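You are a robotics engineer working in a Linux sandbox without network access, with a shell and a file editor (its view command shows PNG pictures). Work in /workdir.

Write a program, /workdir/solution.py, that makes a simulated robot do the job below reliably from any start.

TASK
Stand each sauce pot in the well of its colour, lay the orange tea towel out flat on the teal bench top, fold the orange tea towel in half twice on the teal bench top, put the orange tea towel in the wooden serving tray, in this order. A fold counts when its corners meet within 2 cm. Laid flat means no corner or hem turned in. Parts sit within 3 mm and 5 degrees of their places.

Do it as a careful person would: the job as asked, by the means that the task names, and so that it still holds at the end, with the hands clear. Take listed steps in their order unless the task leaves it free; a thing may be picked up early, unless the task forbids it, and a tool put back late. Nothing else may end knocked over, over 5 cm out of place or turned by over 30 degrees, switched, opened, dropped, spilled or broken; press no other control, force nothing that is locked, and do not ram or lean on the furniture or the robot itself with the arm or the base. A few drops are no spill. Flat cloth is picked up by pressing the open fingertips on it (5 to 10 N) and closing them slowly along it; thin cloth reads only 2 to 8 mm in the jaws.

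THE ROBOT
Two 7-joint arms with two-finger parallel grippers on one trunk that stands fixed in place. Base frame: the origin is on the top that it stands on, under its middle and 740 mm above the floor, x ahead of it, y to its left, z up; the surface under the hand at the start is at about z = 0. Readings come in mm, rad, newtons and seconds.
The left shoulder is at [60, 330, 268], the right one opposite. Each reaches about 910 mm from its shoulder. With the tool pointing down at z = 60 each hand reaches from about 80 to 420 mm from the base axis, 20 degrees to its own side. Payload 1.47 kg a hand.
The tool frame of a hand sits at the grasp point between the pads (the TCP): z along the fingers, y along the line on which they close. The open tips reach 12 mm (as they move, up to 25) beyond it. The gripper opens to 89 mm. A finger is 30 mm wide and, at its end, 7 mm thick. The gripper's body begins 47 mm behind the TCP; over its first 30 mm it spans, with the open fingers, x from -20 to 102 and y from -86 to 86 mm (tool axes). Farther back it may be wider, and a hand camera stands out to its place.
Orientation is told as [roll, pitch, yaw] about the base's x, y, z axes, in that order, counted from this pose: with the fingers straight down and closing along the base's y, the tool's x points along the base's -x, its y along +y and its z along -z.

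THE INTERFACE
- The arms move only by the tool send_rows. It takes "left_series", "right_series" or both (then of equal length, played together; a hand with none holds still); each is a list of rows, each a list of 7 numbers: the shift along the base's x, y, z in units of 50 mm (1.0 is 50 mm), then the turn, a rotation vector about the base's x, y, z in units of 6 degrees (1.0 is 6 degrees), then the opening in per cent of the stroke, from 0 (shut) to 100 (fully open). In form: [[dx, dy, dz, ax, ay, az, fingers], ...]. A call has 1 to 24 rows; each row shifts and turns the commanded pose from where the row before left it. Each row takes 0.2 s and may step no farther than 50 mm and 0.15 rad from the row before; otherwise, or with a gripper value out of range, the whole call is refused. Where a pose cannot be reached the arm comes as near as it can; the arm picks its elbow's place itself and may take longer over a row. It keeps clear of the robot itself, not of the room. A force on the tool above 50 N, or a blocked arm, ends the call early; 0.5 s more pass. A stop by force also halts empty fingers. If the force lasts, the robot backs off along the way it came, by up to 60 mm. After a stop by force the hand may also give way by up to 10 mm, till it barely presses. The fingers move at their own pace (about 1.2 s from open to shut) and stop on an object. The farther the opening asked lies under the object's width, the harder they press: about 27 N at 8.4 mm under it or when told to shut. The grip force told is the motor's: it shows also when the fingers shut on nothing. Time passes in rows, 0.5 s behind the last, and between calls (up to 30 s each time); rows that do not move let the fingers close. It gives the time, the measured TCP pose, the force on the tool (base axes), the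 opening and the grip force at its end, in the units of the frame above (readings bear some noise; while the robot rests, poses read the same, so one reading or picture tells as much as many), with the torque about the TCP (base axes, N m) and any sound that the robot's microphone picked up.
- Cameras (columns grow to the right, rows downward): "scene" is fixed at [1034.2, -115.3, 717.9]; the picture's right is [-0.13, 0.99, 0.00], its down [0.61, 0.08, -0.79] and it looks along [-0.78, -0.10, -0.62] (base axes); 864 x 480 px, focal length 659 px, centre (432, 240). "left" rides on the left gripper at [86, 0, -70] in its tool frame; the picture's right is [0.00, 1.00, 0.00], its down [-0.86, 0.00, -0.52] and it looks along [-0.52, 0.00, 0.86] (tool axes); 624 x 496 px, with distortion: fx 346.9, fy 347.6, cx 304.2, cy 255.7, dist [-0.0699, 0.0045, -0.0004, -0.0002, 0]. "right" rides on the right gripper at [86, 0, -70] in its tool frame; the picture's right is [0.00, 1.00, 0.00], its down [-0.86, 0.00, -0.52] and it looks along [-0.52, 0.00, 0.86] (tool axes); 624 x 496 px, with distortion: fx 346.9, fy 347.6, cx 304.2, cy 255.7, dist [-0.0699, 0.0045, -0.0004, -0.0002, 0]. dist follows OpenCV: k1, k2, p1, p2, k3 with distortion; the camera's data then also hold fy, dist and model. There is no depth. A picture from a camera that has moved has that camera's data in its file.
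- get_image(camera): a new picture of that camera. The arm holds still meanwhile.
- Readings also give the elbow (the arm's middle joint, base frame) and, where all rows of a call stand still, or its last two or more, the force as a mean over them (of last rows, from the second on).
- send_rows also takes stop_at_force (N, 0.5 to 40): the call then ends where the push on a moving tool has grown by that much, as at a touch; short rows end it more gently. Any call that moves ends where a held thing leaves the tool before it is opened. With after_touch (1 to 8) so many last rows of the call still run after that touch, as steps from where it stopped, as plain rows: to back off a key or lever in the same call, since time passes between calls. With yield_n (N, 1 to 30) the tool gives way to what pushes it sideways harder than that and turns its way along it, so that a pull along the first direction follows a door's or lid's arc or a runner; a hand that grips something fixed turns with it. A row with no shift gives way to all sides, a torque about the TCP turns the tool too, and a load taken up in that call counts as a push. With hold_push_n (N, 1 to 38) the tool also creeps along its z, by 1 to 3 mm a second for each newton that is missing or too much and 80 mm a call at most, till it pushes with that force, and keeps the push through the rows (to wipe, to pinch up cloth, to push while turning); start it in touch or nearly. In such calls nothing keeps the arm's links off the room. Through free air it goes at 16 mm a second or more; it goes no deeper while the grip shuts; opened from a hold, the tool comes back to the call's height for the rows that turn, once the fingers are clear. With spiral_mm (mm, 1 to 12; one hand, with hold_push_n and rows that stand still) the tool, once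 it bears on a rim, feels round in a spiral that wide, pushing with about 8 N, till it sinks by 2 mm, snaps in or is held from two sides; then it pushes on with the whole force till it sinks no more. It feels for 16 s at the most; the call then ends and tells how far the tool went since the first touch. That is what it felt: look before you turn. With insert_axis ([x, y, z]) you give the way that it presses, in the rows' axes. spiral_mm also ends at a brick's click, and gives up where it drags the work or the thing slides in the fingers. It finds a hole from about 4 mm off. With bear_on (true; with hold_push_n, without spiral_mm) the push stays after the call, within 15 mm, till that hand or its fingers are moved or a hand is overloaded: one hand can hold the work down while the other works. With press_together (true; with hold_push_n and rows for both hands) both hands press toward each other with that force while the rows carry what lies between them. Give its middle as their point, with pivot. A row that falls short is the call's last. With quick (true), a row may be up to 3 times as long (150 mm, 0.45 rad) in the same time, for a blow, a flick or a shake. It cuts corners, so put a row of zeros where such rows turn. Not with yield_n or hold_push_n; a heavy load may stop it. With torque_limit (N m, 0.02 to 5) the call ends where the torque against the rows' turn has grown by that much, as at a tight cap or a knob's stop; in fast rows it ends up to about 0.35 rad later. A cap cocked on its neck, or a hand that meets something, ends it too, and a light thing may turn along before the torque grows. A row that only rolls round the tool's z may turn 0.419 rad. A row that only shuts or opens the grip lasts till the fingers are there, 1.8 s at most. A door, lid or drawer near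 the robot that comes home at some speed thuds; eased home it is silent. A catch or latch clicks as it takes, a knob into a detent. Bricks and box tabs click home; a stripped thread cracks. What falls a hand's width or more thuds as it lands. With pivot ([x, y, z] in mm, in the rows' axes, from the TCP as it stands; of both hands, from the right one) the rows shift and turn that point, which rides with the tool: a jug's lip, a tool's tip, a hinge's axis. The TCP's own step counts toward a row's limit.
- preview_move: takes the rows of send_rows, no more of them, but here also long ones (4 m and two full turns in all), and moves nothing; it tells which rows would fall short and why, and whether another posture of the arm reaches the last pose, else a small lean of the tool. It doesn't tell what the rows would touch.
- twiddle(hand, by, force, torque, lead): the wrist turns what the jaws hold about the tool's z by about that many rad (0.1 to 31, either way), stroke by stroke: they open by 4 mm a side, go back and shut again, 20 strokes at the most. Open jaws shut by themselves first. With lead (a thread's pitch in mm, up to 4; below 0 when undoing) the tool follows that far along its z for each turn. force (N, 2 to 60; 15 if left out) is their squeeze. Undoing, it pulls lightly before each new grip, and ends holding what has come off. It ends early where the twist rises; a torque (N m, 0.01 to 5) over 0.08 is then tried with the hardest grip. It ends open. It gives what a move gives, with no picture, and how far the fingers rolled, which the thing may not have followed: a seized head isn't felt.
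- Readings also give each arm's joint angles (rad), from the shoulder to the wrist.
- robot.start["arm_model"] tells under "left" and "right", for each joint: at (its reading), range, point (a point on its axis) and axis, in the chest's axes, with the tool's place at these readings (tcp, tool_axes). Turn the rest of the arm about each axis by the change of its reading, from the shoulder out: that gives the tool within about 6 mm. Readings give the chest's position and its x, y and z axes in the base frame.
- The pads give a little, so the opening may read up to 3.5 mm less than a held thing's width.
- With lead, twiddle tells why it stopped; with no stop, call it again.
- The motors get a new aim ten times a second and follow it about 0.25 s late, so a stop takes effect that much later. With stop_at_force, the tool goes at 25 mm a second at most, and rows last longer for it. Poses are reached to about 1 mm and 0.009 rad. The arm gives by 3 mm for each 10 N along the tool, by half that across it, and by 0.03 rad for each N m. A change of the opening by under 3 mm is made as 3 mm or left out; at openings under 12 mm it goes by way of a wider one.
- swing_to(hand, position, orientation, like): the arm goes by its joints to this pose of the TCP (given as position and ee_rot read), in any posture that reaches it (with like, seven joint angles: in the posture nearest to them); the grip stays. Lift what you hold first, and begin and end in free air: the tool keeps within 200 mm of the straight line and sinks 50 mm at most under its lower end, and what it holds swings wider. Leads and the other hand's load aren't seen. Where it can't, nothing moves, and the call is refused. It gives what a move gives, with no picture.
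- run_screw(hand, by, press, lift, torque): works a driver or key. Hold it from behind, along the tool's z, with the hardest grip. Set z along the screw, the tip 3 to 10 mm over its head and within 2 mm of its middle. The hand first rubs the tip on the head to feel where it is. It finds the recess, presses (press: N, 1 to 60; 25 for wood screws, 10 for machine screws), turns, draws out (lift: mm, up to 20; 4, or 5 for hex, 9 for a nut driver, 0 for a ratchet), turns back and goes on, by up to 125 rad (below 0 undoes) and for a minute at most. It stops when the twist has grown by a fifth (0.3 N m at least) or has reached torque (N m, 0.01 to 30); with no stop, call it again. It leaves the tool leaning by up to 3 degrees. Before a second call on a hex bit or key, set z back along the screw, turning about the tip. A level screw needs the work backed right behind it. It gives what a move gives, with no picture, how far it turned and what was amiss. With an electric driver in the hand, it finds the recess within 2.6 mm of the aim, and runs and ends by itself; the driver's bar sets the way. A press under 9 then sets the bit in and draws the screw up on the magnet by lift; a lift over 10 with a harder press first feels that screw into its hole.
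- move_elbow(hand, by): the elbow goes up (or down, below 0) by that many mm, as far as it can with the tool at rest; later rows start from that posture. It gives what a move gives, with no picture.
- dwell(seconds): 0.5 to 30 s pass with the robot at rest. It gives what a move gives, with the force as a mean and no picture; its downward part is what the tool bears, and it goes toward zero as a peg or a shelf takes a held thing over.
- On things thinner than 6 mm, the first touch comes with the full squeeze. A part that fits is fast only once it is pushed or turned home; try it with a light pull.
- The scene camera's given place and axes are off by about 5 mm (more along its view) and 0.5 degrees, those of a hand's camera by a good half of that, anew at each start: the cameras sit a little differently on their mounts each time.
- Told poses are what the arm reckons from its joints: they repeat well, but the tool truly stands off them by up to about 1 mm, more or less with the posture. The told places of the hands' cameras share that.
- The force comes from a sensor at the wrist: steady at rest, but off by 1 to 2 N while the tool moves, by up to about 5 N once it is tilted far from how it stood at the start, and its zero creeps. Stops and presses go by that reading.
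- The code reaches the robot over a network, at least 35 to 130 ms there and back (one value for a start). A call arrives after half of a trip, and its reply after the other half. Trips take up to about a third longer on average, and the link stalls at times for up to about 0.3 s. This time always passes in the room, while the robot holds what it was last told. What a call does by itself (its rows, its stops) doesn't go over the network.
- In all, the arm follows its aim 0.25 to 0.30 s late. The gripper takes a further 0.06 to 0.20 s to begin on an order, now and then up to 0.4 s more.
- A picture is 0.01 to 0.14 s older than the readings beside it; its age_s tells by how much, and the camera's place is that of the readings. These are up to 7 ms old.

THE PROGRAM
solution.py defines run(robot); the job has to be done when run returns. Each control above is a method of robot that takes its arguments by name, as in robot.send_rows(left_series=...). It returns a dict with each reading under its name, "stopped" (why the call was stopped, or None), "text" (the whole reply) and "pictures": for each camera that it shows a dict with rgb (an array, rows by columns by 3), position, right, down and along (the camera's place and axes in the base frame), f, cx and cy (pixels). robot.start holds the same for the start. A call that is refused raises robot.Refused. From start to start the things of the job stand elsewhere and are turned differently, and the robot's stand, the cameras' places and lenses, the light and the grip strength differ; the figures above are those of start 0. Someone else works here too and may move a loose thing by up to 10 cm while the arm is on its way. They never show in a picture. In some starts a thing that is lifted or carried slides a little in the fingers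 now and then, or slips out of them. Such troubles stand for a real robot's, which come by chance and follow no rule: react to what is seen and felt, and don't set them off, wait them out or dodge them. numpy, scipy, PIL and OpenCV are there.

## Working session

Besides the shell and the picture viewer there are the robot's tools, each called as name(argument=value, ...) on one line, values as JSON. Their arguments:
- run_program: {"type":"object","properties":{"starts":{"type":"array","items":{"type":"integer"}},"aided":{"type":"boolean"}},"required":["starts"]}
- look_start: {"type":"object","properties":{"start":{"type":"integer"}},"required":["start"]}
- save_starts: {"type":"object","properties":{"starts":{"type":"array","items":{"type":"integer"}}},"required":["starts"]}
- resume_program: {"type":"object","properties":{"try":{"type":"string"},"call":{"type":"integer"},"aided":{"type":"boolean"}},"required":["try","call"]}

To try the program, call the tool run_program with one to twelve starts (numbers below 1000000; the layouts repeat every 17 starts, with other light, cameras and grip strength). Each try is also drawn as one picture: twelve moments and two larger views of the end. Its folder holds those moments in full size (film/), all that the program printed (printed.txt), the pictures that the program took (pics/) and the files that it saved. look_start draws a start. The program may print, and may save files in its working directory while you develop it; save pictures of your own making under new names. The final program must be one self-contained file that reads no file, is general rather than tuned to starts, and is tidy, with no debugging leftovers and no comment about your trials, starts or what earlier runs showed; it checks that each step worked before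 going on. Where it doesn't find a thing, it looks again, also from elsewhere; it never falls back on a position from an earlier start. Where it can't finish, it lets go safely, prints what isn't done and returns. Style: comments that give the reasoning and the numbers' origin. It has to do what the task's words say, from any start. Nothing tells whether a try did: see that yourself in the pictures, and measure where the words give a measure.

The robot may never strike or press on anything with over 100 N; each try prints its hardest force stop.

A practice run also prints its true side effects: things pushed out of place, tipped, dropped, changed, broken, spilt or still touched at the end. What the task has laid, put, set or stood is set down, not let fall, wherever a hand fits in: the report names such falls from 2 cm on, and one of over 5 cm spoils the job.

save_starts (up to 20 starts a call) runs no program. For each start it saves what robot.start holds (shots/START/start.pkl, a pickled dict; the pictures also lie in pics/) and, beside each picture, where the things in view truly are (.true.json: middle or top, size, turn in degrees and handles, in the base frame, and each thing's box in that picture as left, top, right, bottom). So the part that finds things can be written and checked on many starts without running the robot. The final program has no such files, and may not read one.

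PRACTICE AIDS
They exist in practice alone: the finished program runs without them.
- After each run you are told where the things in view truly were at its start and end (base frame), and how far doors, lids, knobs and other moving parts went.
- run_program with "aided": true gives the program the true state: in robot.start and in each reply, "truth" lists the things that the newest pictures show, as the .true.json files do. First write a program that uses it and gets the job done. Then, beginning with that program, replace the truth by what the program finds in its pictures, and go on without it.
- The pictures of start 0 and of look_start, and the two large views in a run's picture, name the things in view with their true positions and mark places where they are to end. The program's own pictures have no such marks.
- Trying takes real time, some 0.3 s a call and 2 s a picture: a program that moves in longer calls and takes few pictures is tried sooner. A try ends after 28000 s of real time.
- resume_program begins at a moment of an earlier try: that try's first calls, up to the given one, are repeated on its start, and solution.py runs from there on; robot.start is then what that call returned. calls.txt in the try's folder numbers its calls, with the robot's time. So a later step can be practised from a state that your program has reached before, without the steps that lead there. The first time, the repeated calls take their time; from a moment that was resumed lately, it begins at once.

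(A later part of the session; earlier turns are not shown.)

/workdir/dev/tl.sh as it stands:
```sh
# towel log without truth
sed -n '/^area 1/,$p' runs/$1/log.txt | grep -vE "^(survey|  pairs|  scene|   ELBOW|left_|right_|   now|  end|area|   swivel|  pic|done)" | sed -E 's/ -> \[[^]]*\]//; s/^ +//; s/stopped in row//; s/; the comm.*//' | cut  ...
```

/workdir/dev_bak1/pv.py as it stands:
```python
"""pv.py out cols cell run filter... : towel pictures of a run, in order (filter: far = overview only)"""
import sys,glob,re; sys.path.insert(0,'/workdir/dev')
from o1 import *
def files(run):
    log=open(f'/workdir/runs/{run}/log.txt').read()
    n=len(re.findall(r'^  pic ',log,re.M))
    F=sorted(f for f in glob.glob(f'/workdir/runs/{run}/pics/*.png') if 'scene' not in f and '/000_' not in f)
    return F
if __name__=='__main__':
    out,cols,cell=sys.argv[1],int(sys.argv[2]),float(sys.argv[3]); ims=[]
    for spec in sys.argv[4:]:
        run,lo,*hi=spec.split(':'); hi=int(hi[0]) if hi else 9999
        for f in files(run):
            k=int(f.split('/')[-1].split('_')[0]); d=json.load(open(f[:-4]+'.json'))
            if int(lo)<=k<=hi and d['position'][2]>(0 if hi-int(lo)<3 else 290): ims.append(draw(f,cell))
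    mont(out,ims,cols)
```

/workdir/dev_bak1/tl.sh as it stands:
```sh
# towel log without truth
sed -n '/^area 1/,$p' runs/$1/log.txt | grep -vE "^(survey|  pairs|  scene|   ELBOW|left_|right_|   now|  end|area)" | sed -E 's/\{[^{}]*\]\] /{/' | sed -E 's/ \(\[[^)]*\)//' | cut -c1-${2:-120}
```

```bash
cd /workdir; cat dev/p0_core.py
```

```text
import itertools
from collections import namedtuple
from functools import cached_property

import cv2
import numpy as np
from scipy import ndimage, optimize, signal
from scipy.spatial.transform import Rotation

HANDS = ("left", "right")
UP = np.array([0.0, 0.0, 1.0])
TOOL_DOWN = np.diag([-1.0, 1.0, -1.0])   # tool axes at roll = pitch = yaw = 0
TEAL = np.array([0.345, 0.51, 0.51])     # the bench's colour in a neutral picture
STROKE = 89.0                            # mm between the fully open fingers


class GiveUp(Exception):
    """A step cannot be finished; the message says what is not done."""


# ----------------------------------------------------------------- geometry

def unit(v):
    return np.asarray(v, float) / max(np.linalg.norm(v), 1e-9)


def dist(a, b):
    return float(np.linalg.norm(np.subtract(a, b)))


def heading(v):
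    return float(np.degrees(np.arctan2(v[1], v[0])))


def direction(degrees):
    return np.stack([np.cos(np.radians(degrees)), np.sin(np.radians(degrees))], axis=-1)


def left_of(v):
    return np.stack([-v[..., 1], v[..., 0]], axis=-1)


def wrap(degrees):
    return (degrees + 180.0) % 360.0 - 180.0


def at(xy, z):
    """Points from their x, y (any further coordinate is dropped) and a height."""
    xy = np.asarray(xy, float)[..., :2]
    return np.concatenate([xy, np.broadcast_to(z, xy.shape[:-1])[..., None]], axis=-1)


def climb(score, start, span):
    """The best point of `score` within `span` of `start`, by ever finer grids."""
    square = np.array(list(itertools.product(range(-6, 7), repeat=2)), float)
    for step in (span / 6, span / 24, span / 96):
        places = start + step * square
        scores = score(places)
        start = places[scores.argmax()]
    return start, float(scores.max())


class Pose:
    """A tool pose: the TCP, the yaw and the lean, in degrees. The camera sits on the
    side opposite to direction(yaw) and looks that way. The lean tells how far the
    fingers point away from straight down: toward direction(yaw), and to its left."""

    def __init__(self, p, yaw, lean=(0.0, 0.0)):
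        self.p, self.yaw, self.lean = np.array(p, float), float(yaw), np.array(lean, float)

    @classmethod
    def leaning(cls, p, yaw, level):
        """The same, with the lean given as a vector in the base's x and y."""
        return cls(p, yaw, (np.dot(level, direction(yaw)), np.dot(level, direction(yaw + 90))))

    @classmethod
    def of(cls, p, axes):
        level = np.degrees(np.arccos(np.clip(-axes[2, 2], -1, 1))) * unit(axes[:2, 2])
        upright = (cls(p, 0.0, level).axes @ TOOL_DOWN).T @ axes
        return cls.leaning(p, heading(-upright[:2, 0]), level)

    @property
    def axes(self):
        tilt = Rotation.from_rotvec([self.lean[1], -self.lean[0], 0.0], degrees=True)
        return (Rotation.from_euler("z", self.yaw, degrees=True) * tilt).as_matrix() @ TOOL_DOWN

    def moved(self, shift):
        return Pose(self.p + shift, self.yaw, self.lean)

    def to(self, p):
        return Pose(p, self.yaw, self.lean)

    def toward(self, other, s):
        return Pose(self.p + s * (other.p - self.p), self.yaw + s * (other.yaw - self.yaw),
                    self.lean + s * (other.lean - self.lean))


class View:
    """One picture with its camera model."""

    def __init__(self, picture, mount=np.zeros(6)):
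        self.picture = picture
        self.rgb = np.ascontiguousarray(picture["rgb"])
        told = np.array([picture[k] for k in ("right", "down", "along")], float).T
        # `mount` is how far the camera truly sits off its told place, in its own axes.
        self.origin = np.array(picture["position"], float) + told @ mount[:3]
        self.axes = told @ Rotation.from_rotvec(mount[3:], degrees=True).as_matrix()
        self.K = np.array([[picture["f"], 0, picture["cx"]],
                           [0, picture.get("fy", picture["f"]), picture["cy"]], [0, 0, 1.0]])
        self.lens = np.array(picture.get("dist", np.zeros(5)), float)

    def project(self, points):
        """Pixels of base-frame points; far outside the picture for those not in front."""
        points = np.asarray(points, float)
        c = (points.reshape(-1, 3) - self.origin) @ self.axes
        x, y = (c[:, :2] / np.maximum(c[:, 2:], 1e-3)).T
        r2 = np.minimum(x * x + y * y, 3.0)   # the lens polynomial holds only in the picture
        k1, k2, p1, p2, k3 = self.lens[:5]
        radial = 1 + r2 * (k1 + r2 * (k2 + r2 * k3))
        u = x * radial + 2 * p1 * x * y + p2 * (r2 + 2 * x * x)
        v = y * radial + 2 * p2 * x * y + p1 * (r2 + 2 * y * y)
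        pixels = np.c_[u, v] * self.K[[0, 1], [0, 1]] + self.K[:2, 2]
        pixels[c[:, 2] < 1] = -1e4
        return np.clip(pixels, -1e4, 1e4).reshape(points.shape[:-1] + (2,))

    def rays(self, pixels):
        flat = cv2.undistortPoints(np.asarray(pixels, float).reshape(-1, 1, 2), self.K, self.lens)
        rays = np.c_[flat.reshape(-1, 2), np.ones(len(flat))] @ self.axes.T
        return rays / np.linalg.norm(rays, axis=1, keepdims=True)

    def on_level(self, pixels, z):
        """x, y where the pixels' rays meet the level plane at height z."""
        rays = self.rays(pixels)
        reach = (z - self.origin[2]) / np.minimum(rays[:, 2:], -1e-3)
        return (self.origin + rays * reach)[:, :2].reshape(np.shape(pixels))

    def sample(self, image, points):
        """The image's values at base-frame points; 0 outside the picture."""
        pixels = self.project(points).astype(np.float32)
        count = pixels.size // 2
        block = np.resize(pixels, (count // 1024 + 1, 1024, 2))   # remap limits a side's length
        values = cv2.remap(np.asarray(image, np.float32), block, None, cv2.INTER_LINEAR)
        return values.reshape(block.size // 2, -1)[:count].reshape(pixels.shape[:-1] + image.shape[2:])

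    @cached_property
    def colour(self):
        """The picture, smoothed and scaled so that the bench has its usual teal:
        that takes out each camera's brightness and colour cast."""
        rgb = cv2.GaussianBlur(self.rgb.astype(np.float32) / 255.0, (0, 0), 0.7)
        h, s, v = cv2.split(cv2.cvtColor(rgb, cv2.COLOR_RGB2HSV))
        bench = (h > 140) & (h < 220) & (s > 0.15) & (v > 0.25)
        if bench.mean() < 0.02:
            return rgb
        return rgb * (TEAL / np.median(rgb[bench], axis=0)).astype(np.float32)

    @cached_property
    def mask(self):
        """Pixels by material. Each limit lies between the hues of the balanced
        materials: chilli 5, towel 24, wood 33, mango 44, mint 109, bench 180."""
        h, s, v = cv2.split(cv2.cvtColor(self.colour, cv2.COLOR_RGB2HSV))
        dark = (s < 0.2) & (v < 0.36)
        return {"teal": (h > 150) & (h < 210) & (s > 0.14) & (v > 0.16),
                "red": ((h < 13) | (h > 345)) & (s > 0.42) & (v > 0.2),
                "yellow": (h > 38) & (h < 66) & (s > 0.46) & (v > 0.3),
                "green": (h > 90) & (h < 135) & (s > 0.28) & (v > 0.18),
                "white": (s < 0.13) & (v > 0.48),
                "wood": (h > 27) & (h < 38) & (s > 0.33) & (s < 0.56) & (v > 0.2),
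                "orange": (h > 13) & (h < 29) & (s > 0.5) & (v > 0.2),
                "cloth": (self.colour[..., 0] > self.colour[..., 1] - 0.04) & (v > 0.25) & ~dark,
                "dark": dark}


# ------------------------------------------------------------------- motion

class Chain:
    """One arm's joints, from arm_model. The robot follows rows with the least turn of
    its joints, so that the elbow drifts aside; the same rule here foretells where to."""

    def __init__(self, model, chest):
        self.points, self.axes = chest + model["point"], np.array(model["axis"])
        self.zero, self.range = np.array(model["at"]), np.array(model["range"])
        self.tcp, self.tool = chest + model["tcp"], np.array(model["tool_axes"]).T

    def state(self, joints):
        """A point on each joint's axis, these axes, the TCP and the tool's axes."""
        turn, shift, points, axes = np.eye(3), np.zeros(3), [], []
        for point, axis, angle in zip(self.points, self.axes, joints - self.zero):
            points.append(turn @ point + shift)
            axes.append(turn @ axis)
            step = cv2.Rodrigues(axis * angle)[0]
            turn, shift = turn @ step, shift + turn @ (point - step @ point)
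        return np.array(points), np.array(axes), turn @ self.tcp + shift, turn @ self.tool

    def solve(self, joints, p, tool):
        """The nearest joints for a tool pose close by, and the way in which they can
        turn without moving the tool. 300 mm count as much as a radian."""
        for _ in range(2):
            points, axes, tcp, now = self.state(joints)
            rates = np.c_[np.cross(axes, tcp - points) / 300, axes].T
            error = np.r_[(p - tcp) / 300, cv2.Rodrigues(tool @ now.T)[0][:, 0]]
            joints = joints + rates.T @ np.linalg.solve(rates @ rates.T + 1e-4 * np.eye(6), error)
        return joints, np.linalg.svd(rates)[2][6]

    def follow(self, joints, poses):
        track = [joints]
        for pose in poses:
            track.append(self.solve(track[-1], pose.p, pose.axes)[0])
        return np.array(track)

    def swivels(self, joints, stray):
        """Other postures with the same tool pose, as far as a swing by the joints takes
        the tool no more than `stray` mm off its place."""
        held = self.state(joints)[2:]
        for sign in (1, -1):
            there, free = self.solve(joints, *held)
            way = sign * free
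            for _ in range(6):
                there, free = self.solve(there + 0.25 * way, *held)
                way = free * np.sign(free @ way)
                if dist(self.state((joints + there) / 2)[2], held[0]) > stray:
                    break
                yield there


class Arms:
    """Both arms: keeps the latest readings and turns way points into rows."""

    def __init__(self, robot):
        self.robot, self.now = robot, robot.start
        model = robot.start["arm_model"]
        chest = np.array(robot.start["chest position"], float)
        self.chain = {h: Chain(model[h], chest) for h in HANDS}
        self.shoulder = {h: self.chain[h].points[0] for h in HANDS}
        # The two arms count their joints about the upright in opposite senses.
        self.sense = {h: np.sign(model[h]["axis"][0][2]) for h in HANDS}
        self.gap = {h: float(robot.start[h + "_opening"]) for h in HANDS}
        self.mount = {camera: np.zeros(6) for camera in HANDS + ("scene",)}

    def note(self, reply):
        self.now = {**self.now, **reply}
        return reply

    def bearing(self, hand, p):
        return heading(np.subtract(p[:2], self.shoulder[hand][:2]))

    def twist(self, hand, pose):
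        """The wrist's turn from the middle of its range, where the camera is on the
        side away from the shoulder. The joint ends at 175 degrees either way."""
        return wrap(pose.yaw - self.bearing(hand, pose.p) - 180.0)

    def unwound(self, hand, pose):
        """The pose with its yaw counted from that middle: between two such yaws the wrist
        does not cross its stop."""
        return Pose(pose.p, self.bearing(hand, pose.p) + 180.0 + self.twist(hand, pose), pose.lean)

    def pose(self, hand):
        """The measured pose, its yaw counted on through the wrist joint's turn."""
        axes = Rotation.from_euler("xyz", self.now[hand + "_ee_rot"]).as_matrix() @ TOOL_DOWN
        pose = Pose.of(self.now[hand + "_position"], axes)
        joint = -self.sense[hand] * np.degrees(self.joints(hand)[6])
        near = self.bearing(hand, pose.p) + 180.0 + joint
        pose.yaw = near + wrap(pose.yaw - near)
        return pose

    def joints(self, hand):
        return np.array(self.now[hand + "_joint angles"], float)

    def opening(self, hand):
        return float(self.now[hand + "_opening"])

    def force(self, hand):
        return np.array(self.now[hand + "_contact_force"], float)

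    def rows(self, paths, step, row_turn=0.14):
        """Rows through the way points, the hands keeping in time with each other; the
        interface allows 50 mm and 0.15 rad a row."""
        paths = {h: [p] if isinstance(p, Pose) else list(p) for h, p in paths.items()}
        here = {h: self.pose(h) for h in paths}
        series = {h: [] for h in paths}
        for k in range(max(map(len, paths.values()), default=0)):
            there, count = {}, 1
            for h, path in paths.items():
                goal = there[h] = self.unwound(h, path[min(k, len(path) - 1)])
                turn = np.radians(np.hypot(goal.yaw - here[h].yaw, dist(goal.lean, here[h].lean)))
                count = max(count, int(np.ceil(dist(goal.p, here[h].p) / step)),
                            int(np.ceil(turn / row_turn)))
            for h in paths:
                way = [here[h].toward(there[h], s) for s in np.linspace(0, 1, count + 1)]
                for a, b in zip(way, way[1:]):
                    turn = Rotation.from_matrix(b.axes @ a.axes.T).as_rotvec(degrees=True)
                    series[h].append([*((b.p - a.p) / 50.0), *(turn / 6.0), self.percent(h)])
            here = there
        return {h: np.array(rows).tolist() for h, rows in series.items()}

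    def percent(self, hand):
        return float(np.clip(100.0 * self.gap[hand] / STROKE, 0.0, 100.0))

    def send(self, series, **options):
        """Plays rows, 24 to a call; returns why they were stopped, or None."""
        for k in range(0, max(map(len, series.values()), default=0), 24):
            part = {h + "_series": rows[k:k + 24] for h, rows in series.items()}
            stopped = self.note(self.robot.send_rows(**part, **options))["stopped"]
            if stopped:
                return stopped
        return None

    def move(self, paths, step=48.0, **options):
        return self.send(self.rows(paths, step), **options)

    def reaches(self, paths):
        """Asks the robot whether it could follow these way points from where it is."""
        series = self.rows(paths, step=400.0, row_turn=1.5)
        try:
            reply = self.robot.preview_move(**{h + "_series": r for h, r in series.items()})
        except self.robot.Refused:
            return False
        return "short" not in reply["text"]

    def off(self, hand, goal):
        """How far the hand is from a pose, in mm; a degree counts as a millimetre."""
        here = self.pose(hand)
        turn = Rotation.from_matrix(goal.axes @ here.axes.T).magnitude()
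        return dist(here.p, goal.p) + float(np.degrees(turn))

    def settle(self, hand, goal):
        """A move ends up to 1 mm off its aim; a short step takes most of that out."""
        for _ in range(2):
            if self.off(hand, goal) > 0.6:
                self.move({hand: goal})

    def grip(self, gaps):
        self.gap.update(gaps)
        return self.send({h: [[0.0] * 6 + [self.percent(h)]] for h in gaps})

    def look(self, camera):
        reply = self.note(self.robot.get_image(camera=camera))
        return View(reply["pictures"][camera], self.mount[camera])

    def swing(self, hand, pose, like=None):
        """Goes by the joints, by default to a plain posture: elbow up, wrist near its
        middle. Tells whether the robot did so."""
        if like is None:
            turn = self.sense[hand] * np.radians([self.bearing(hand, pose.p), -self.twist(hand, pose)])
            like = [turn[0], -0.2, 0.0, 1.9, 0.0, 1.4, turn[1]]
        angles = Rotation.from_matrix(pose.axes @ TOOL_DOWN.T).as_euler("xyz")
        try:
            reply = self.robot.swing_to(hand=hand, position=pose.p.tolist(),
                                        orientation=angles.tolist(), like=[float(a) for a in like])
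        except self.robot.Refused:
            return False
        return not self.note(reply)["stopped"]
```

```bash
cd /workdir; export OMP_NUM_THREADS=1; python3 dev/pv.py v/a.png 6 2.2 '^STATE|^options' 031_start34; python3 dev/pv.py v/b.png 6 2.2 '^STATE|^options' 031_start35;  python3 dev/pv.py v/c.png 6 2.2 '^STATE|^options|^END' 031_start38; python3 -c "
from PIL import Image
for n in 'abc': print(Image.open(f'v/{n}.png').size)"
```

```text
(1476, 519)
(1476, 519)
(1476, 519)
```

View /workdir/v/a.png

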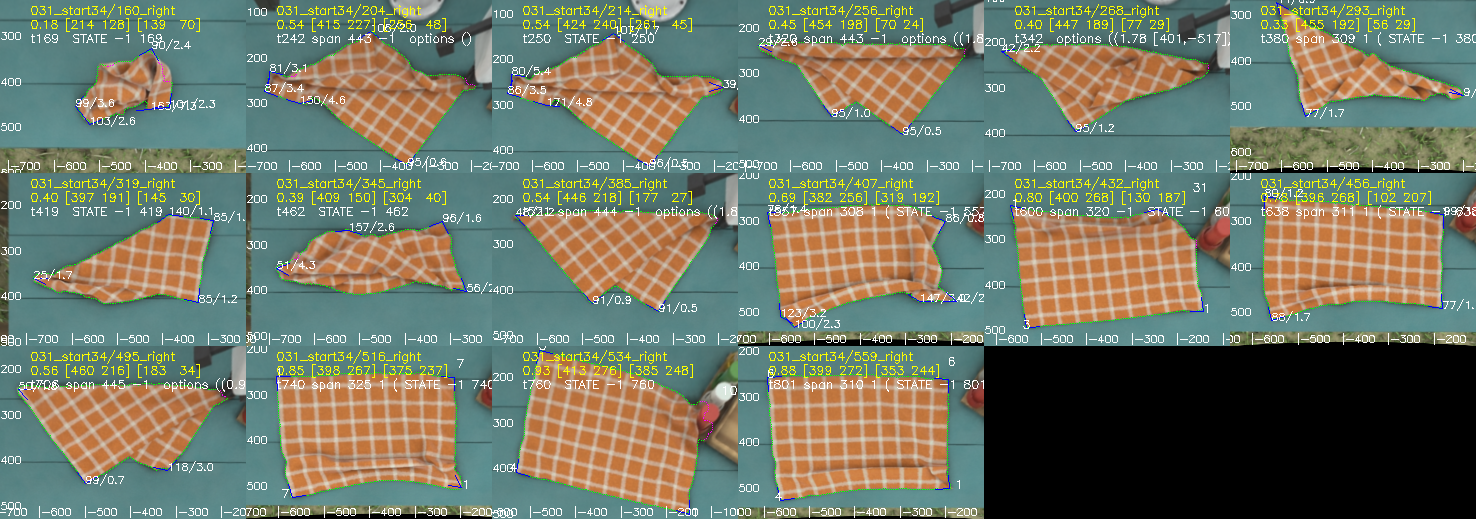

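View /workdir/v/b.png

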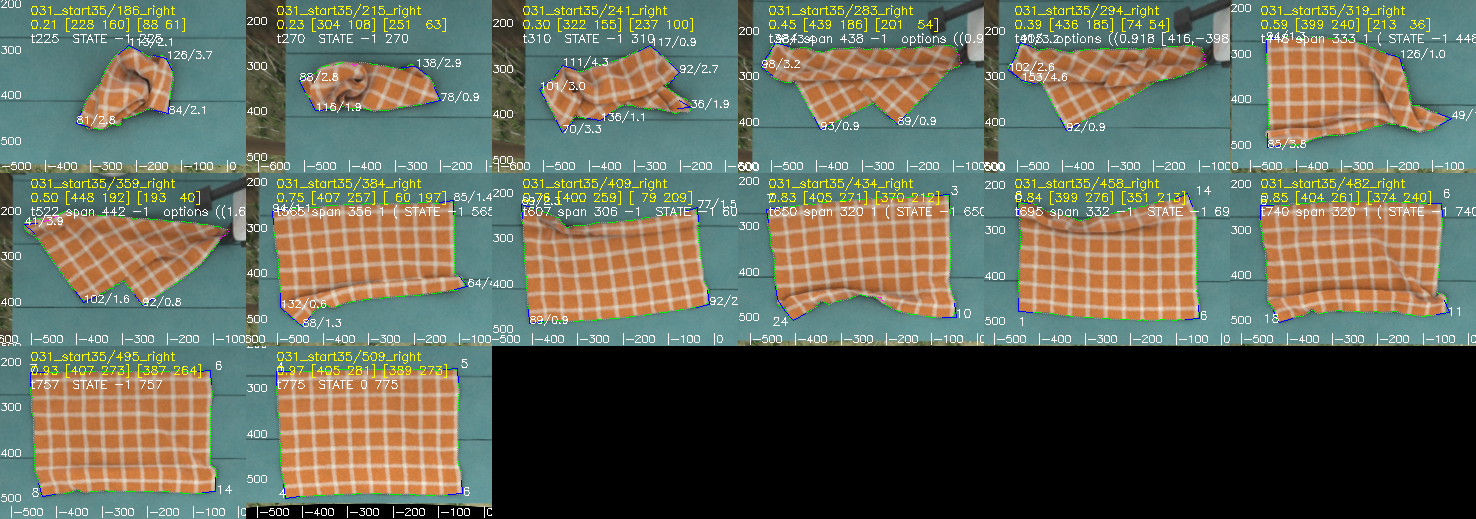

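View /workdir/v/c.png

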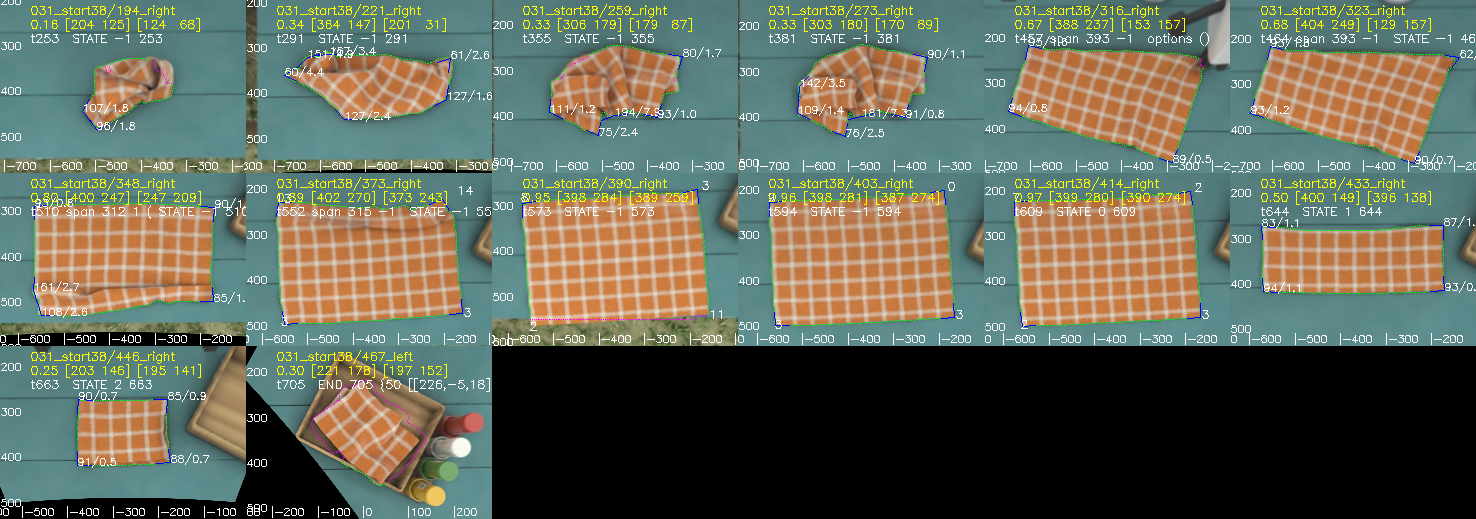

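```bash
cd /workdir; export OMP_NUM_THREADS=1; for s in 39 40 41 45 46 47 48; do echo "== $s"; sh dev/tl.sh 031_start$s 40 | sed -E 's/pair [^;]*; //g; s/pinch \(\(([a-z])[a-z]* /P\1/g'; done; python3 dev/pv.py v/a.png 6 2.2 '^STATE|^options|^END' 031_start36 031_start39; python3 dev/pv.py v/b.png 6 2.2 '^STATE|^options|^END' 031_start40 031_start41;  python3 dev/pv.py v/c.png 6 2.2 '^STATE|^options|^END' 031_start45 031_start46;  python3 dev/pv.py v/d.png 6 2.2 '^STATE|^options|^END' 031_start47 031_start48
```

```text
== 39
STATE -1 266; 
FLATTEN heap 266; Pr[420,-233,5] 157 5.4)) 278; length 292; STATE -1 306; 
FLATTEN trailed 306; Pr[329,-167,4] 260 3.1)) 318; length 294; STATE -1 345; 
FLATTEN trailed 345; Pr[229,-188,4] 288 2.4)) 357; length 358; Pl[284,-101,4] 92.3 4.8)) 388; span 406 -1 (4.4 2.4) 397; lay 0 0; options ((1.38 [431,-357])); flap 14.1 -7.67 [316,-123] 43.3; STOP 265  4 (right hand): the force on t; options ((1.76 [428,-350])); Pr[371,-338,2] 126 2.4)) 435; span 338 1 (4.4 2.4) 442; lay 15 15; STATE -1 465; 
FLATTEN heap 465; Pr[443,-78,2] 290 4.4)) 479; length 315; Pl[389,-147,0] 91.3 2.7)) 511; span 404 -1 (2.7 4.1) 521; lay 0 0; options (); STATE -1 549; 
FLATTEN heap 549; Pr[192,-99,2] 297 2.7)) 568; length 390; Pl[280,-75,2] 83.1 4.1)) 604; span 443 -1 (4.1 2.7) 613; lay 0 0; options ((2.53 [393,-354])); flap 23.6 17.3 [404,-185] 93.5; Pr[371,-207,2] 90.5 2.4)) 64; options ((2.57 [393,-354])); Pr[337,-335,2] 120 2.7)) 663; span 325 1 (4.1 2.7) 671; lay 15 30; STATE -1 693; 
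FLATTEN heap 693; Pr[410,-122,3] 265 4.4)) 706; length 337; Pl[238,-137,2] 103 11.2)) 734; span 417 -1 (4.8 3.7) 746; lay 0 0; options ((2.09 [370,-393])); flap 26.7 -1.08 [359,-205] 70; Pr[317,-208,2] 90 2.4)) 776; options ((1.38 [372,-399])); Pr[319,-376,2] 115 2.4)) 797; span 327 1 (4.8 2.4) 803; lay 15 30; GIVEUP time; 
== 40
STATE -1 485; 
FLATTEN heap 485; Pr[473,-420,4] 84.4 3.6)) 50; length 341; Pl[409,-237,1] 53.8 2.9)) 531; span 415 -1 (2.9 2.9) 541; lay 0 0; options ((8.14 [321,-478])); flap 28.9 35.2 [422,-345] 131; Pr[272,-444,5] 104 5)) 566; span 274 1 (2.9 2.9) 574; lay 45 15; STATE -1 596; 
FLATTEN heap 596; Pr[460,-212,2] 265 3.2)) 609; length 328; Pl[257,-252,2] 84 3.6)) 636; span 439 -1 (3.6 3.2) 646; lay 0 0; options ((1.51 [429,-480])); flap 20 5.2 [417,-322] 75; Pr[379,-331,2] 90.1 2.5)) 67; options ((1.43 [429,-481])); Pr[374,-465,2] 122 2.5)) 695; span 307 1 (3.6 2.5) 701; lay 45 15; STATE -1 720; 
FLATTEN heap 720; Pr[496,-221,4] 205 6.1)) 731; length 328; Pl[401,-248,2] 87.3 3.2)) 757; span 437 -1 (2.9 3.6) 768; lay 0 0; options (); STATE -1 793; 
FLATTEN heap 793; Pr[251,-215,4] 285 2.9)) 811; length 349; Pl[273,-232,2] 92.9 2.9)) 840; span 431 -1 (2.9 2.9) 850; lay 0 0; options ((1.21 [409,-492])); flap 24.2 3.58 [390,-295] 74.5; Pr[353,-311,2] 90.1 2.5)) 87; options ((1.22 [409,-493])); Pr[356,-472,2] 118 2.9)) 900; span 320 1 (2.9 2.9) 906; lay 45 15; GIVEUP time; 
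== 41
STATE -1 163; 
FLATTEN heap 163; Pr[447,-520,6] 77.2 3.2)) 17; length 303; Pl[337,-285,3] 117 2.3)) 206; span 415 -1 (2 3.2) 217; lay 0 0; options ((3.11 [421,-480])); flap 15.8 9.22 [418,-377] 50.2; Pr[365,-462,3] 121 2.9)) 242; span 277 1 (2 2.9) 247; lay 30 30; STATE -1 269; 
FLATTEN heap 269; Pr[491,-223,1] 264 4)) 280; length 374; Pl[427,-220,2] 83.7 2.9)) 313; span 444 -1 (2.9 3.6) 322; lay 0 0; options ((2.99 [391,-489])); flap 21.6 25.8 [438,-342] 102; Pr[339,-465,3] 114 4)) 346; span 291 1 (2.9 3.6) 352; lay 30 30; STATE -1 371; 
FLATTEN heap 371; Pr[468,-226,2] 270 3.6)) 387; length 384; Pl[320,-205,2] 119 3.2)) 417; span 443 -1 (2.9 3.2) 425; lay 0 0; options ((0.929 [449,-496])); flap 21.9 0.14 [403,-305] 60.2; Pr[370,-328,2] 90.4 2)) 453; options ((0.913 [451,-497])); Pr[395,-480,2] 122 3.2)) 473; span 326 1 (2.9 2.3) 478; lay 30 15; STATE -1 498; 
FLATTEN hem 498; Pr[320,-554,2] 81.4 2.3) (le; span 315 -1 (2 2.3) 520; lay 0 0; STATE -1 539; TIDY drag True [1.0,0.03] 80.6 60.6 (0.9; STATE -1 558; TIDY drag True [-1.0,-0.03] 41.7 41.7 (0; STATE 0 575; Pl[370,-172,2] 92.2 2.3) (rig; STATE 1 602; Pr[354,-531,2] 180 5.6)) 610; STATE 2 621; 
TRAY left [350,-169] -180 75.8 [408,31,2; Pl[351,-220,6] 180 3.2)) 633; STATE 2 643; 
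TRAY left [351,-179] -180 75.8 [408,31,2; Pl[354,-231,4] 180 4.3)) 655; STATE 2 664; 
TRAY left [356,-202] -181 75.8 [408,31,2; Pl[357,-254,3] 179 3.6)) 676; OFF 443 left [354,-252,101] [357,-254,10; STATE 2 685; 
TRAY right [356,-223] -182 -104 [305,57,; Pr[357,-274,3] 178 7.6)) 698; Pr[358,44,11] 231 0)) 745; STATE -1 754; 
FLATTEN heap 754; Pr[507,-117,3] 155 1.3)) 771; STOP 490  2 (right hand): the held thing; STATE -1 781; 
FLATTEN heap 781; Pr[510,-120,3] 148 1.6)) 793; GIVEUP time; 
== 45
STATE -1 199; 
FLATTEN heap 199; Pr[381,-218,5] 57.8 0.4)) 21; STATE -1 224; 
FLATTEN heap 224; Pr[373,-220,5] 60.9 7.8)) 23; length 285; STATE -1 267; 
FLATTEN trailed 267; Pr[325,-15,4] 261 3)) 283; length 365; Pl[421,110,1] 77 3.3)) 311; span 444 -1 (3.3 3) 321; lay 0 0; options (); STATE -1 344; 
FLATTEN heap 344; Pr[260,-287,7] 85.3 3)) 361; length 382; Pl[326,127,0] 93.1 12.6)) 389; span 444 -1 (12.6 3) 398; lay 0 0; options (); STATE -1 421; 
FLATTEN heap 421; Pr[249,-286,5] 70.7 3)) 437; length 368; Pl[314,112,2] 99.1 8.9)) 464; span 444 -1 (3.7 3) 474; lay 0 0; options (); STATE -1 498; 
FLATTEN heap 498; Pr[244,-290,6] 61.8 3)) 515; length 382; Pl[316,128,0] 85 3.7)) 546; span 444 -1 (3.7 3) 555; lay 0 0; options ((0.506 [442,-163])); flap 0.743 4.25 [439,25] 93.9; Pr[387,-144,2] 121 2.2)) 582; span 328 1 (3.7 2.2) 589; short 381 ((left [442,132,66] 90 [0.0,0.; lay 15 0; STATE -1 612; 
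FLATTEN hem 612; Pr[312,-220,2] 92.1 2.2) (le; STATE -1 638; 
FLATTEN hem 638; Pr[309,-220,2] 92.8 2.2) (le; span 314 -1 (2.2 2.2) 659; lay 0 0; STATE -1 681; TIDY drag True [-1.0,-0.04] 100 20 (1 1); STATE -1 699; TIDY drag True [-1.0,-0.04] 94.2 24.2 (1; STATE -1 721; TIDY drag True [1.0,-0.04] 72.3 72.3 (1 ; STATE 0 740; Pl[388,156,2] 90.6 2.2) (righ; STATE 1 776; Pr[352,-190,2] 180 5.2)) 784; STATE 2 795; 
TRAY left [348,171] -1.42e-14 86.1 [236,; Pl[351,121,6] 0.225 4.1)) 809; GIVEUP time; 
== 46
STATE -1 199; 
FLATTEN heap 199; Pr[423,-362,5] 87.4 3.6)) 21; length 306; Pl[274,-175,3] 75.4 3.6)) 236; span 382 -1 (3.2 3.2) 245; lay 0 0; options ((2.22 [373,-384])); flap 18.4 -8.86 [331,-215] 46.5; Pr[290,-222,3] 90 3.6)) 274; OFF 178 right [234,-231,55] [227,-233,45; OFF 180 right [228,-231,93] [236,-228,10; options ((2.58 [372,-375])); Pr[315,-356,2] 120 2.2)) 290; span 298 1 (3.2 2.2) 296; lay 30 30; STATE -1 316; 
FLATTEN heap 316; Pr[435,-118,3] 229 5.8)) 327; length 317; Pl[221,-171,3] 118 3.2)) 357; span 372 -1 (2.9 4.3) 366; lay 0 0; options ((1.53 [351,-459])); flap -34.1 -16.8 [344,-74] 132; Pr[314,-103,12] 89.8 0)) 392; OFF 255 right [368,-287,364] [374,-286,3; no travel 255 right [368,-287,364] [374,; options ((1.49 [346,-453])); Pr[293,-425,2] 111 2.2)) 421; STOP 265  8 (right hand): the held thing; STATE -1 440; 
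FLATTEN heap 440; Pr[221,-135,2] 355 3.6)) 459; length 190; STATE -1 488; 
FLATTEN trailed 488; Pr[236,-304,9] 326 4.3)) 503; length 300; Pl[310,-173,3] 71.9 3.6)) 539; span 342 -1 (2.2 2.5) 548; lay 0 0; options ((2.47 [322,-462])); flap -17.2 -20.3 [349,-76] 138; Pr[271,-431,4] 108 2.2)) 577; span 357 1 (2.2 2.2) 584; lay 15 0; STATE -1 604; 
FLATTEN hem 604; Pr[390,-429,3] 84 4.7) (left; span 322 1 (4 4.7) 626; lay 30 15; STATE -1 646; 
FLATTEN hem 646; Pr[287,-353,5] 75.8 2.5) (le; span 313 -1 (2.9 2.5) 670; lay 0 0; STATE -1 691; 
FLATTEN heap 691; Pr[421,-425,2] 141 2.9)) 706; length 342; Pl[298,-132,2] 70.8 3.6)) 739; span 394 -1 (3.2 2.9) 747; lay 0 0; options ((3.71 [405,-419])); flap -29.1 -16.9 [335,-51] 128; OFF 459 right [316,-86,103] [310,-85,99]; no travel 459 right [316,-86,103] [310,-; no come_down ((right [310,-85,34])); OFF 461 right [356,-184,231] [362,-184,2; options ((3.27 [406,-417])); Pr[350,-400,2] 121 2.2)) 787; span 365 1 (2.9 2.2) 794; lay 0 0; STOP 478  6 (right hand): the held thing; GIVEUP time; 
== 47
STATE -1 176; 
FLATTEN heap 176; Pr[417,-699,4] 74.7 9.2)) 18; length 366; Pl[353,-191,2] 105 2.4)) 221; span 444 -1 (2 2.7) 230; lay 0 0; options (); STATE -1 252; 
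FLATTEN heap 252; Pr[219,-575,4] 57 2.7)) 271; length 267; STATE -1 300; 
FLATTEN trailed 300; Pr[292,-327,8] 279 5.3)) 313; length 358; Pl[389,-202,3] 109 2.7)) 346; span 413 -1 (2.4 2.4) 355; lay 0 0; options ((3.59 [406,-510])); flap -17.3 -12.8 [306,-160] 85.1; Pr[352,-492,2] 120 2.7)) 384; span 378 1 (2.4 2.4) 391; short 255 ((left [427,-156,66] 90 [0.0,0; short 256 ((left [412,-156,66] 90 [0.0,0; short 257 ((left [397,-156,66] 90 [0.0,0; lay 30 30; STATE -1 410; 
FLATTEN hem 410; Pr[303,-490,2] 83.8 2.4) (le; span 302 -1 (2 2) 432; lay 0 0; STATE -1 453; 
FLATTEN heap 453; Pr[175,-492,7] 50.3 0)) 471; STATE -1 482; 
FLATTEN heap 482; Pr[219,-162,3] 97.3 10.9)) 4; length 339; Pl[351,-217,2] 90.7 3.2)) 526; span 419 -1 (3.2 2.7) 536; lay 0 0; options ((4.11 [297,-535])); flap 40.4 38.8 [380,-358] 122; Pr[342,-354,3] 90 2.4)) 564; options (); STATE -1 581; 
FLATTEN heap 581; Pr[259,-435,5] 128 3.2)) 604; length 164; STATE -1 631; 
FLATTEN trailed 631; Pr[241,-515,2] 277 2.4)) 649; length 169; STATE -1 686; 
FLATTEN trailed 686; Pr[212,-453,5] 270 5.3)) 699; length 310; Pl[284,-241,3] 93.6 0.9)) 736; STATE -1 752; 
FLATTEN trailed 752; Pr[288,-318,7] 279 0)) 770; STATE -1 781; 
FLATTEN heap 781; Pr[325,-646,3] 112 11.2)) 79; length 279; GIVEUP time; 
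== 48
STATE -1 285; 
FLATTEN heap 285; Pr[385,-498,5] 37.5 2.9)) 29; length 356; Pl[411,-240,2] 79.5 3.2)) 324; span 444 -1 (3.2 1.6) 334; lay 0 0; options ((2.1 [375,-501])); flap 28.7 21.7 [406,-299] 102; Pr[378,-329,3] 89.9 4)) 361; options ((2.09 [375,-502])); Pr[323,-475,2] 111 0)) 378; STATE -1 390; 
FLATTEN heap 390; Pr[262,-364,7] 292 8.8)) 414; STOP 253  3 (right hand): the held thing; STATE -1 425; 
FLATTEN heap 425; Pr[252,-205,2] 247 11.2)) 43; length 374; Pl[402,-221,2] 86.5 0)) 465; STATE -1 478; 
FLATTEN trailed 478; Pr[402,-263,2] 271 1.3)) 494; STATE -1 504; 
FLATTEN heap 504; Pr[405,-258,2] 266 2.4)) 515; length 382; Pl[412,-214,2] 80.7 2.9)) 545; span 443 -1 (2.4 2.4) 554; lay 0 0; options ((0.759 [446,-495])); flap 20.9 -0.262 [450,-324] 92.9; Pr[411,-334,2] 90 0.8)) 578; options ((0.738 [445,-495])); Pr[390,-478,2] 121 2.9)) 598; span 330 1 (2.4 2.4) 604; lay 30 30; STATE -1 624; 
FLATTEN heap 624; Pr[510,-226,2] 262 11.2)) 63; length 379; Pl[368,-213,2] 97.1 0)) 666; STATE -1 679; 
FLATTEN trailed 679; Pr[359,-294,2] 301 0)) 696; STATE -1 703; 
FLATTEN heap 703; Pr[359,-300,2] 291 0)) 720; STATE -1 727; 
FLATTEN heap 727; Pr[353,-299,2] 302 0)) 743; STATE -1 751; 
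FLATTEN heap 751; Pr[354,-301,2] 301 0)) 767; STATE -1 774; 
FLATTEN heap 774; Pr[350,-302,2] 301 0)) 791; STATE -1 799; 
FLATTEN heap 799; Pr[356,-300,2] 302 0)) 816; GIVEUP time; 
```

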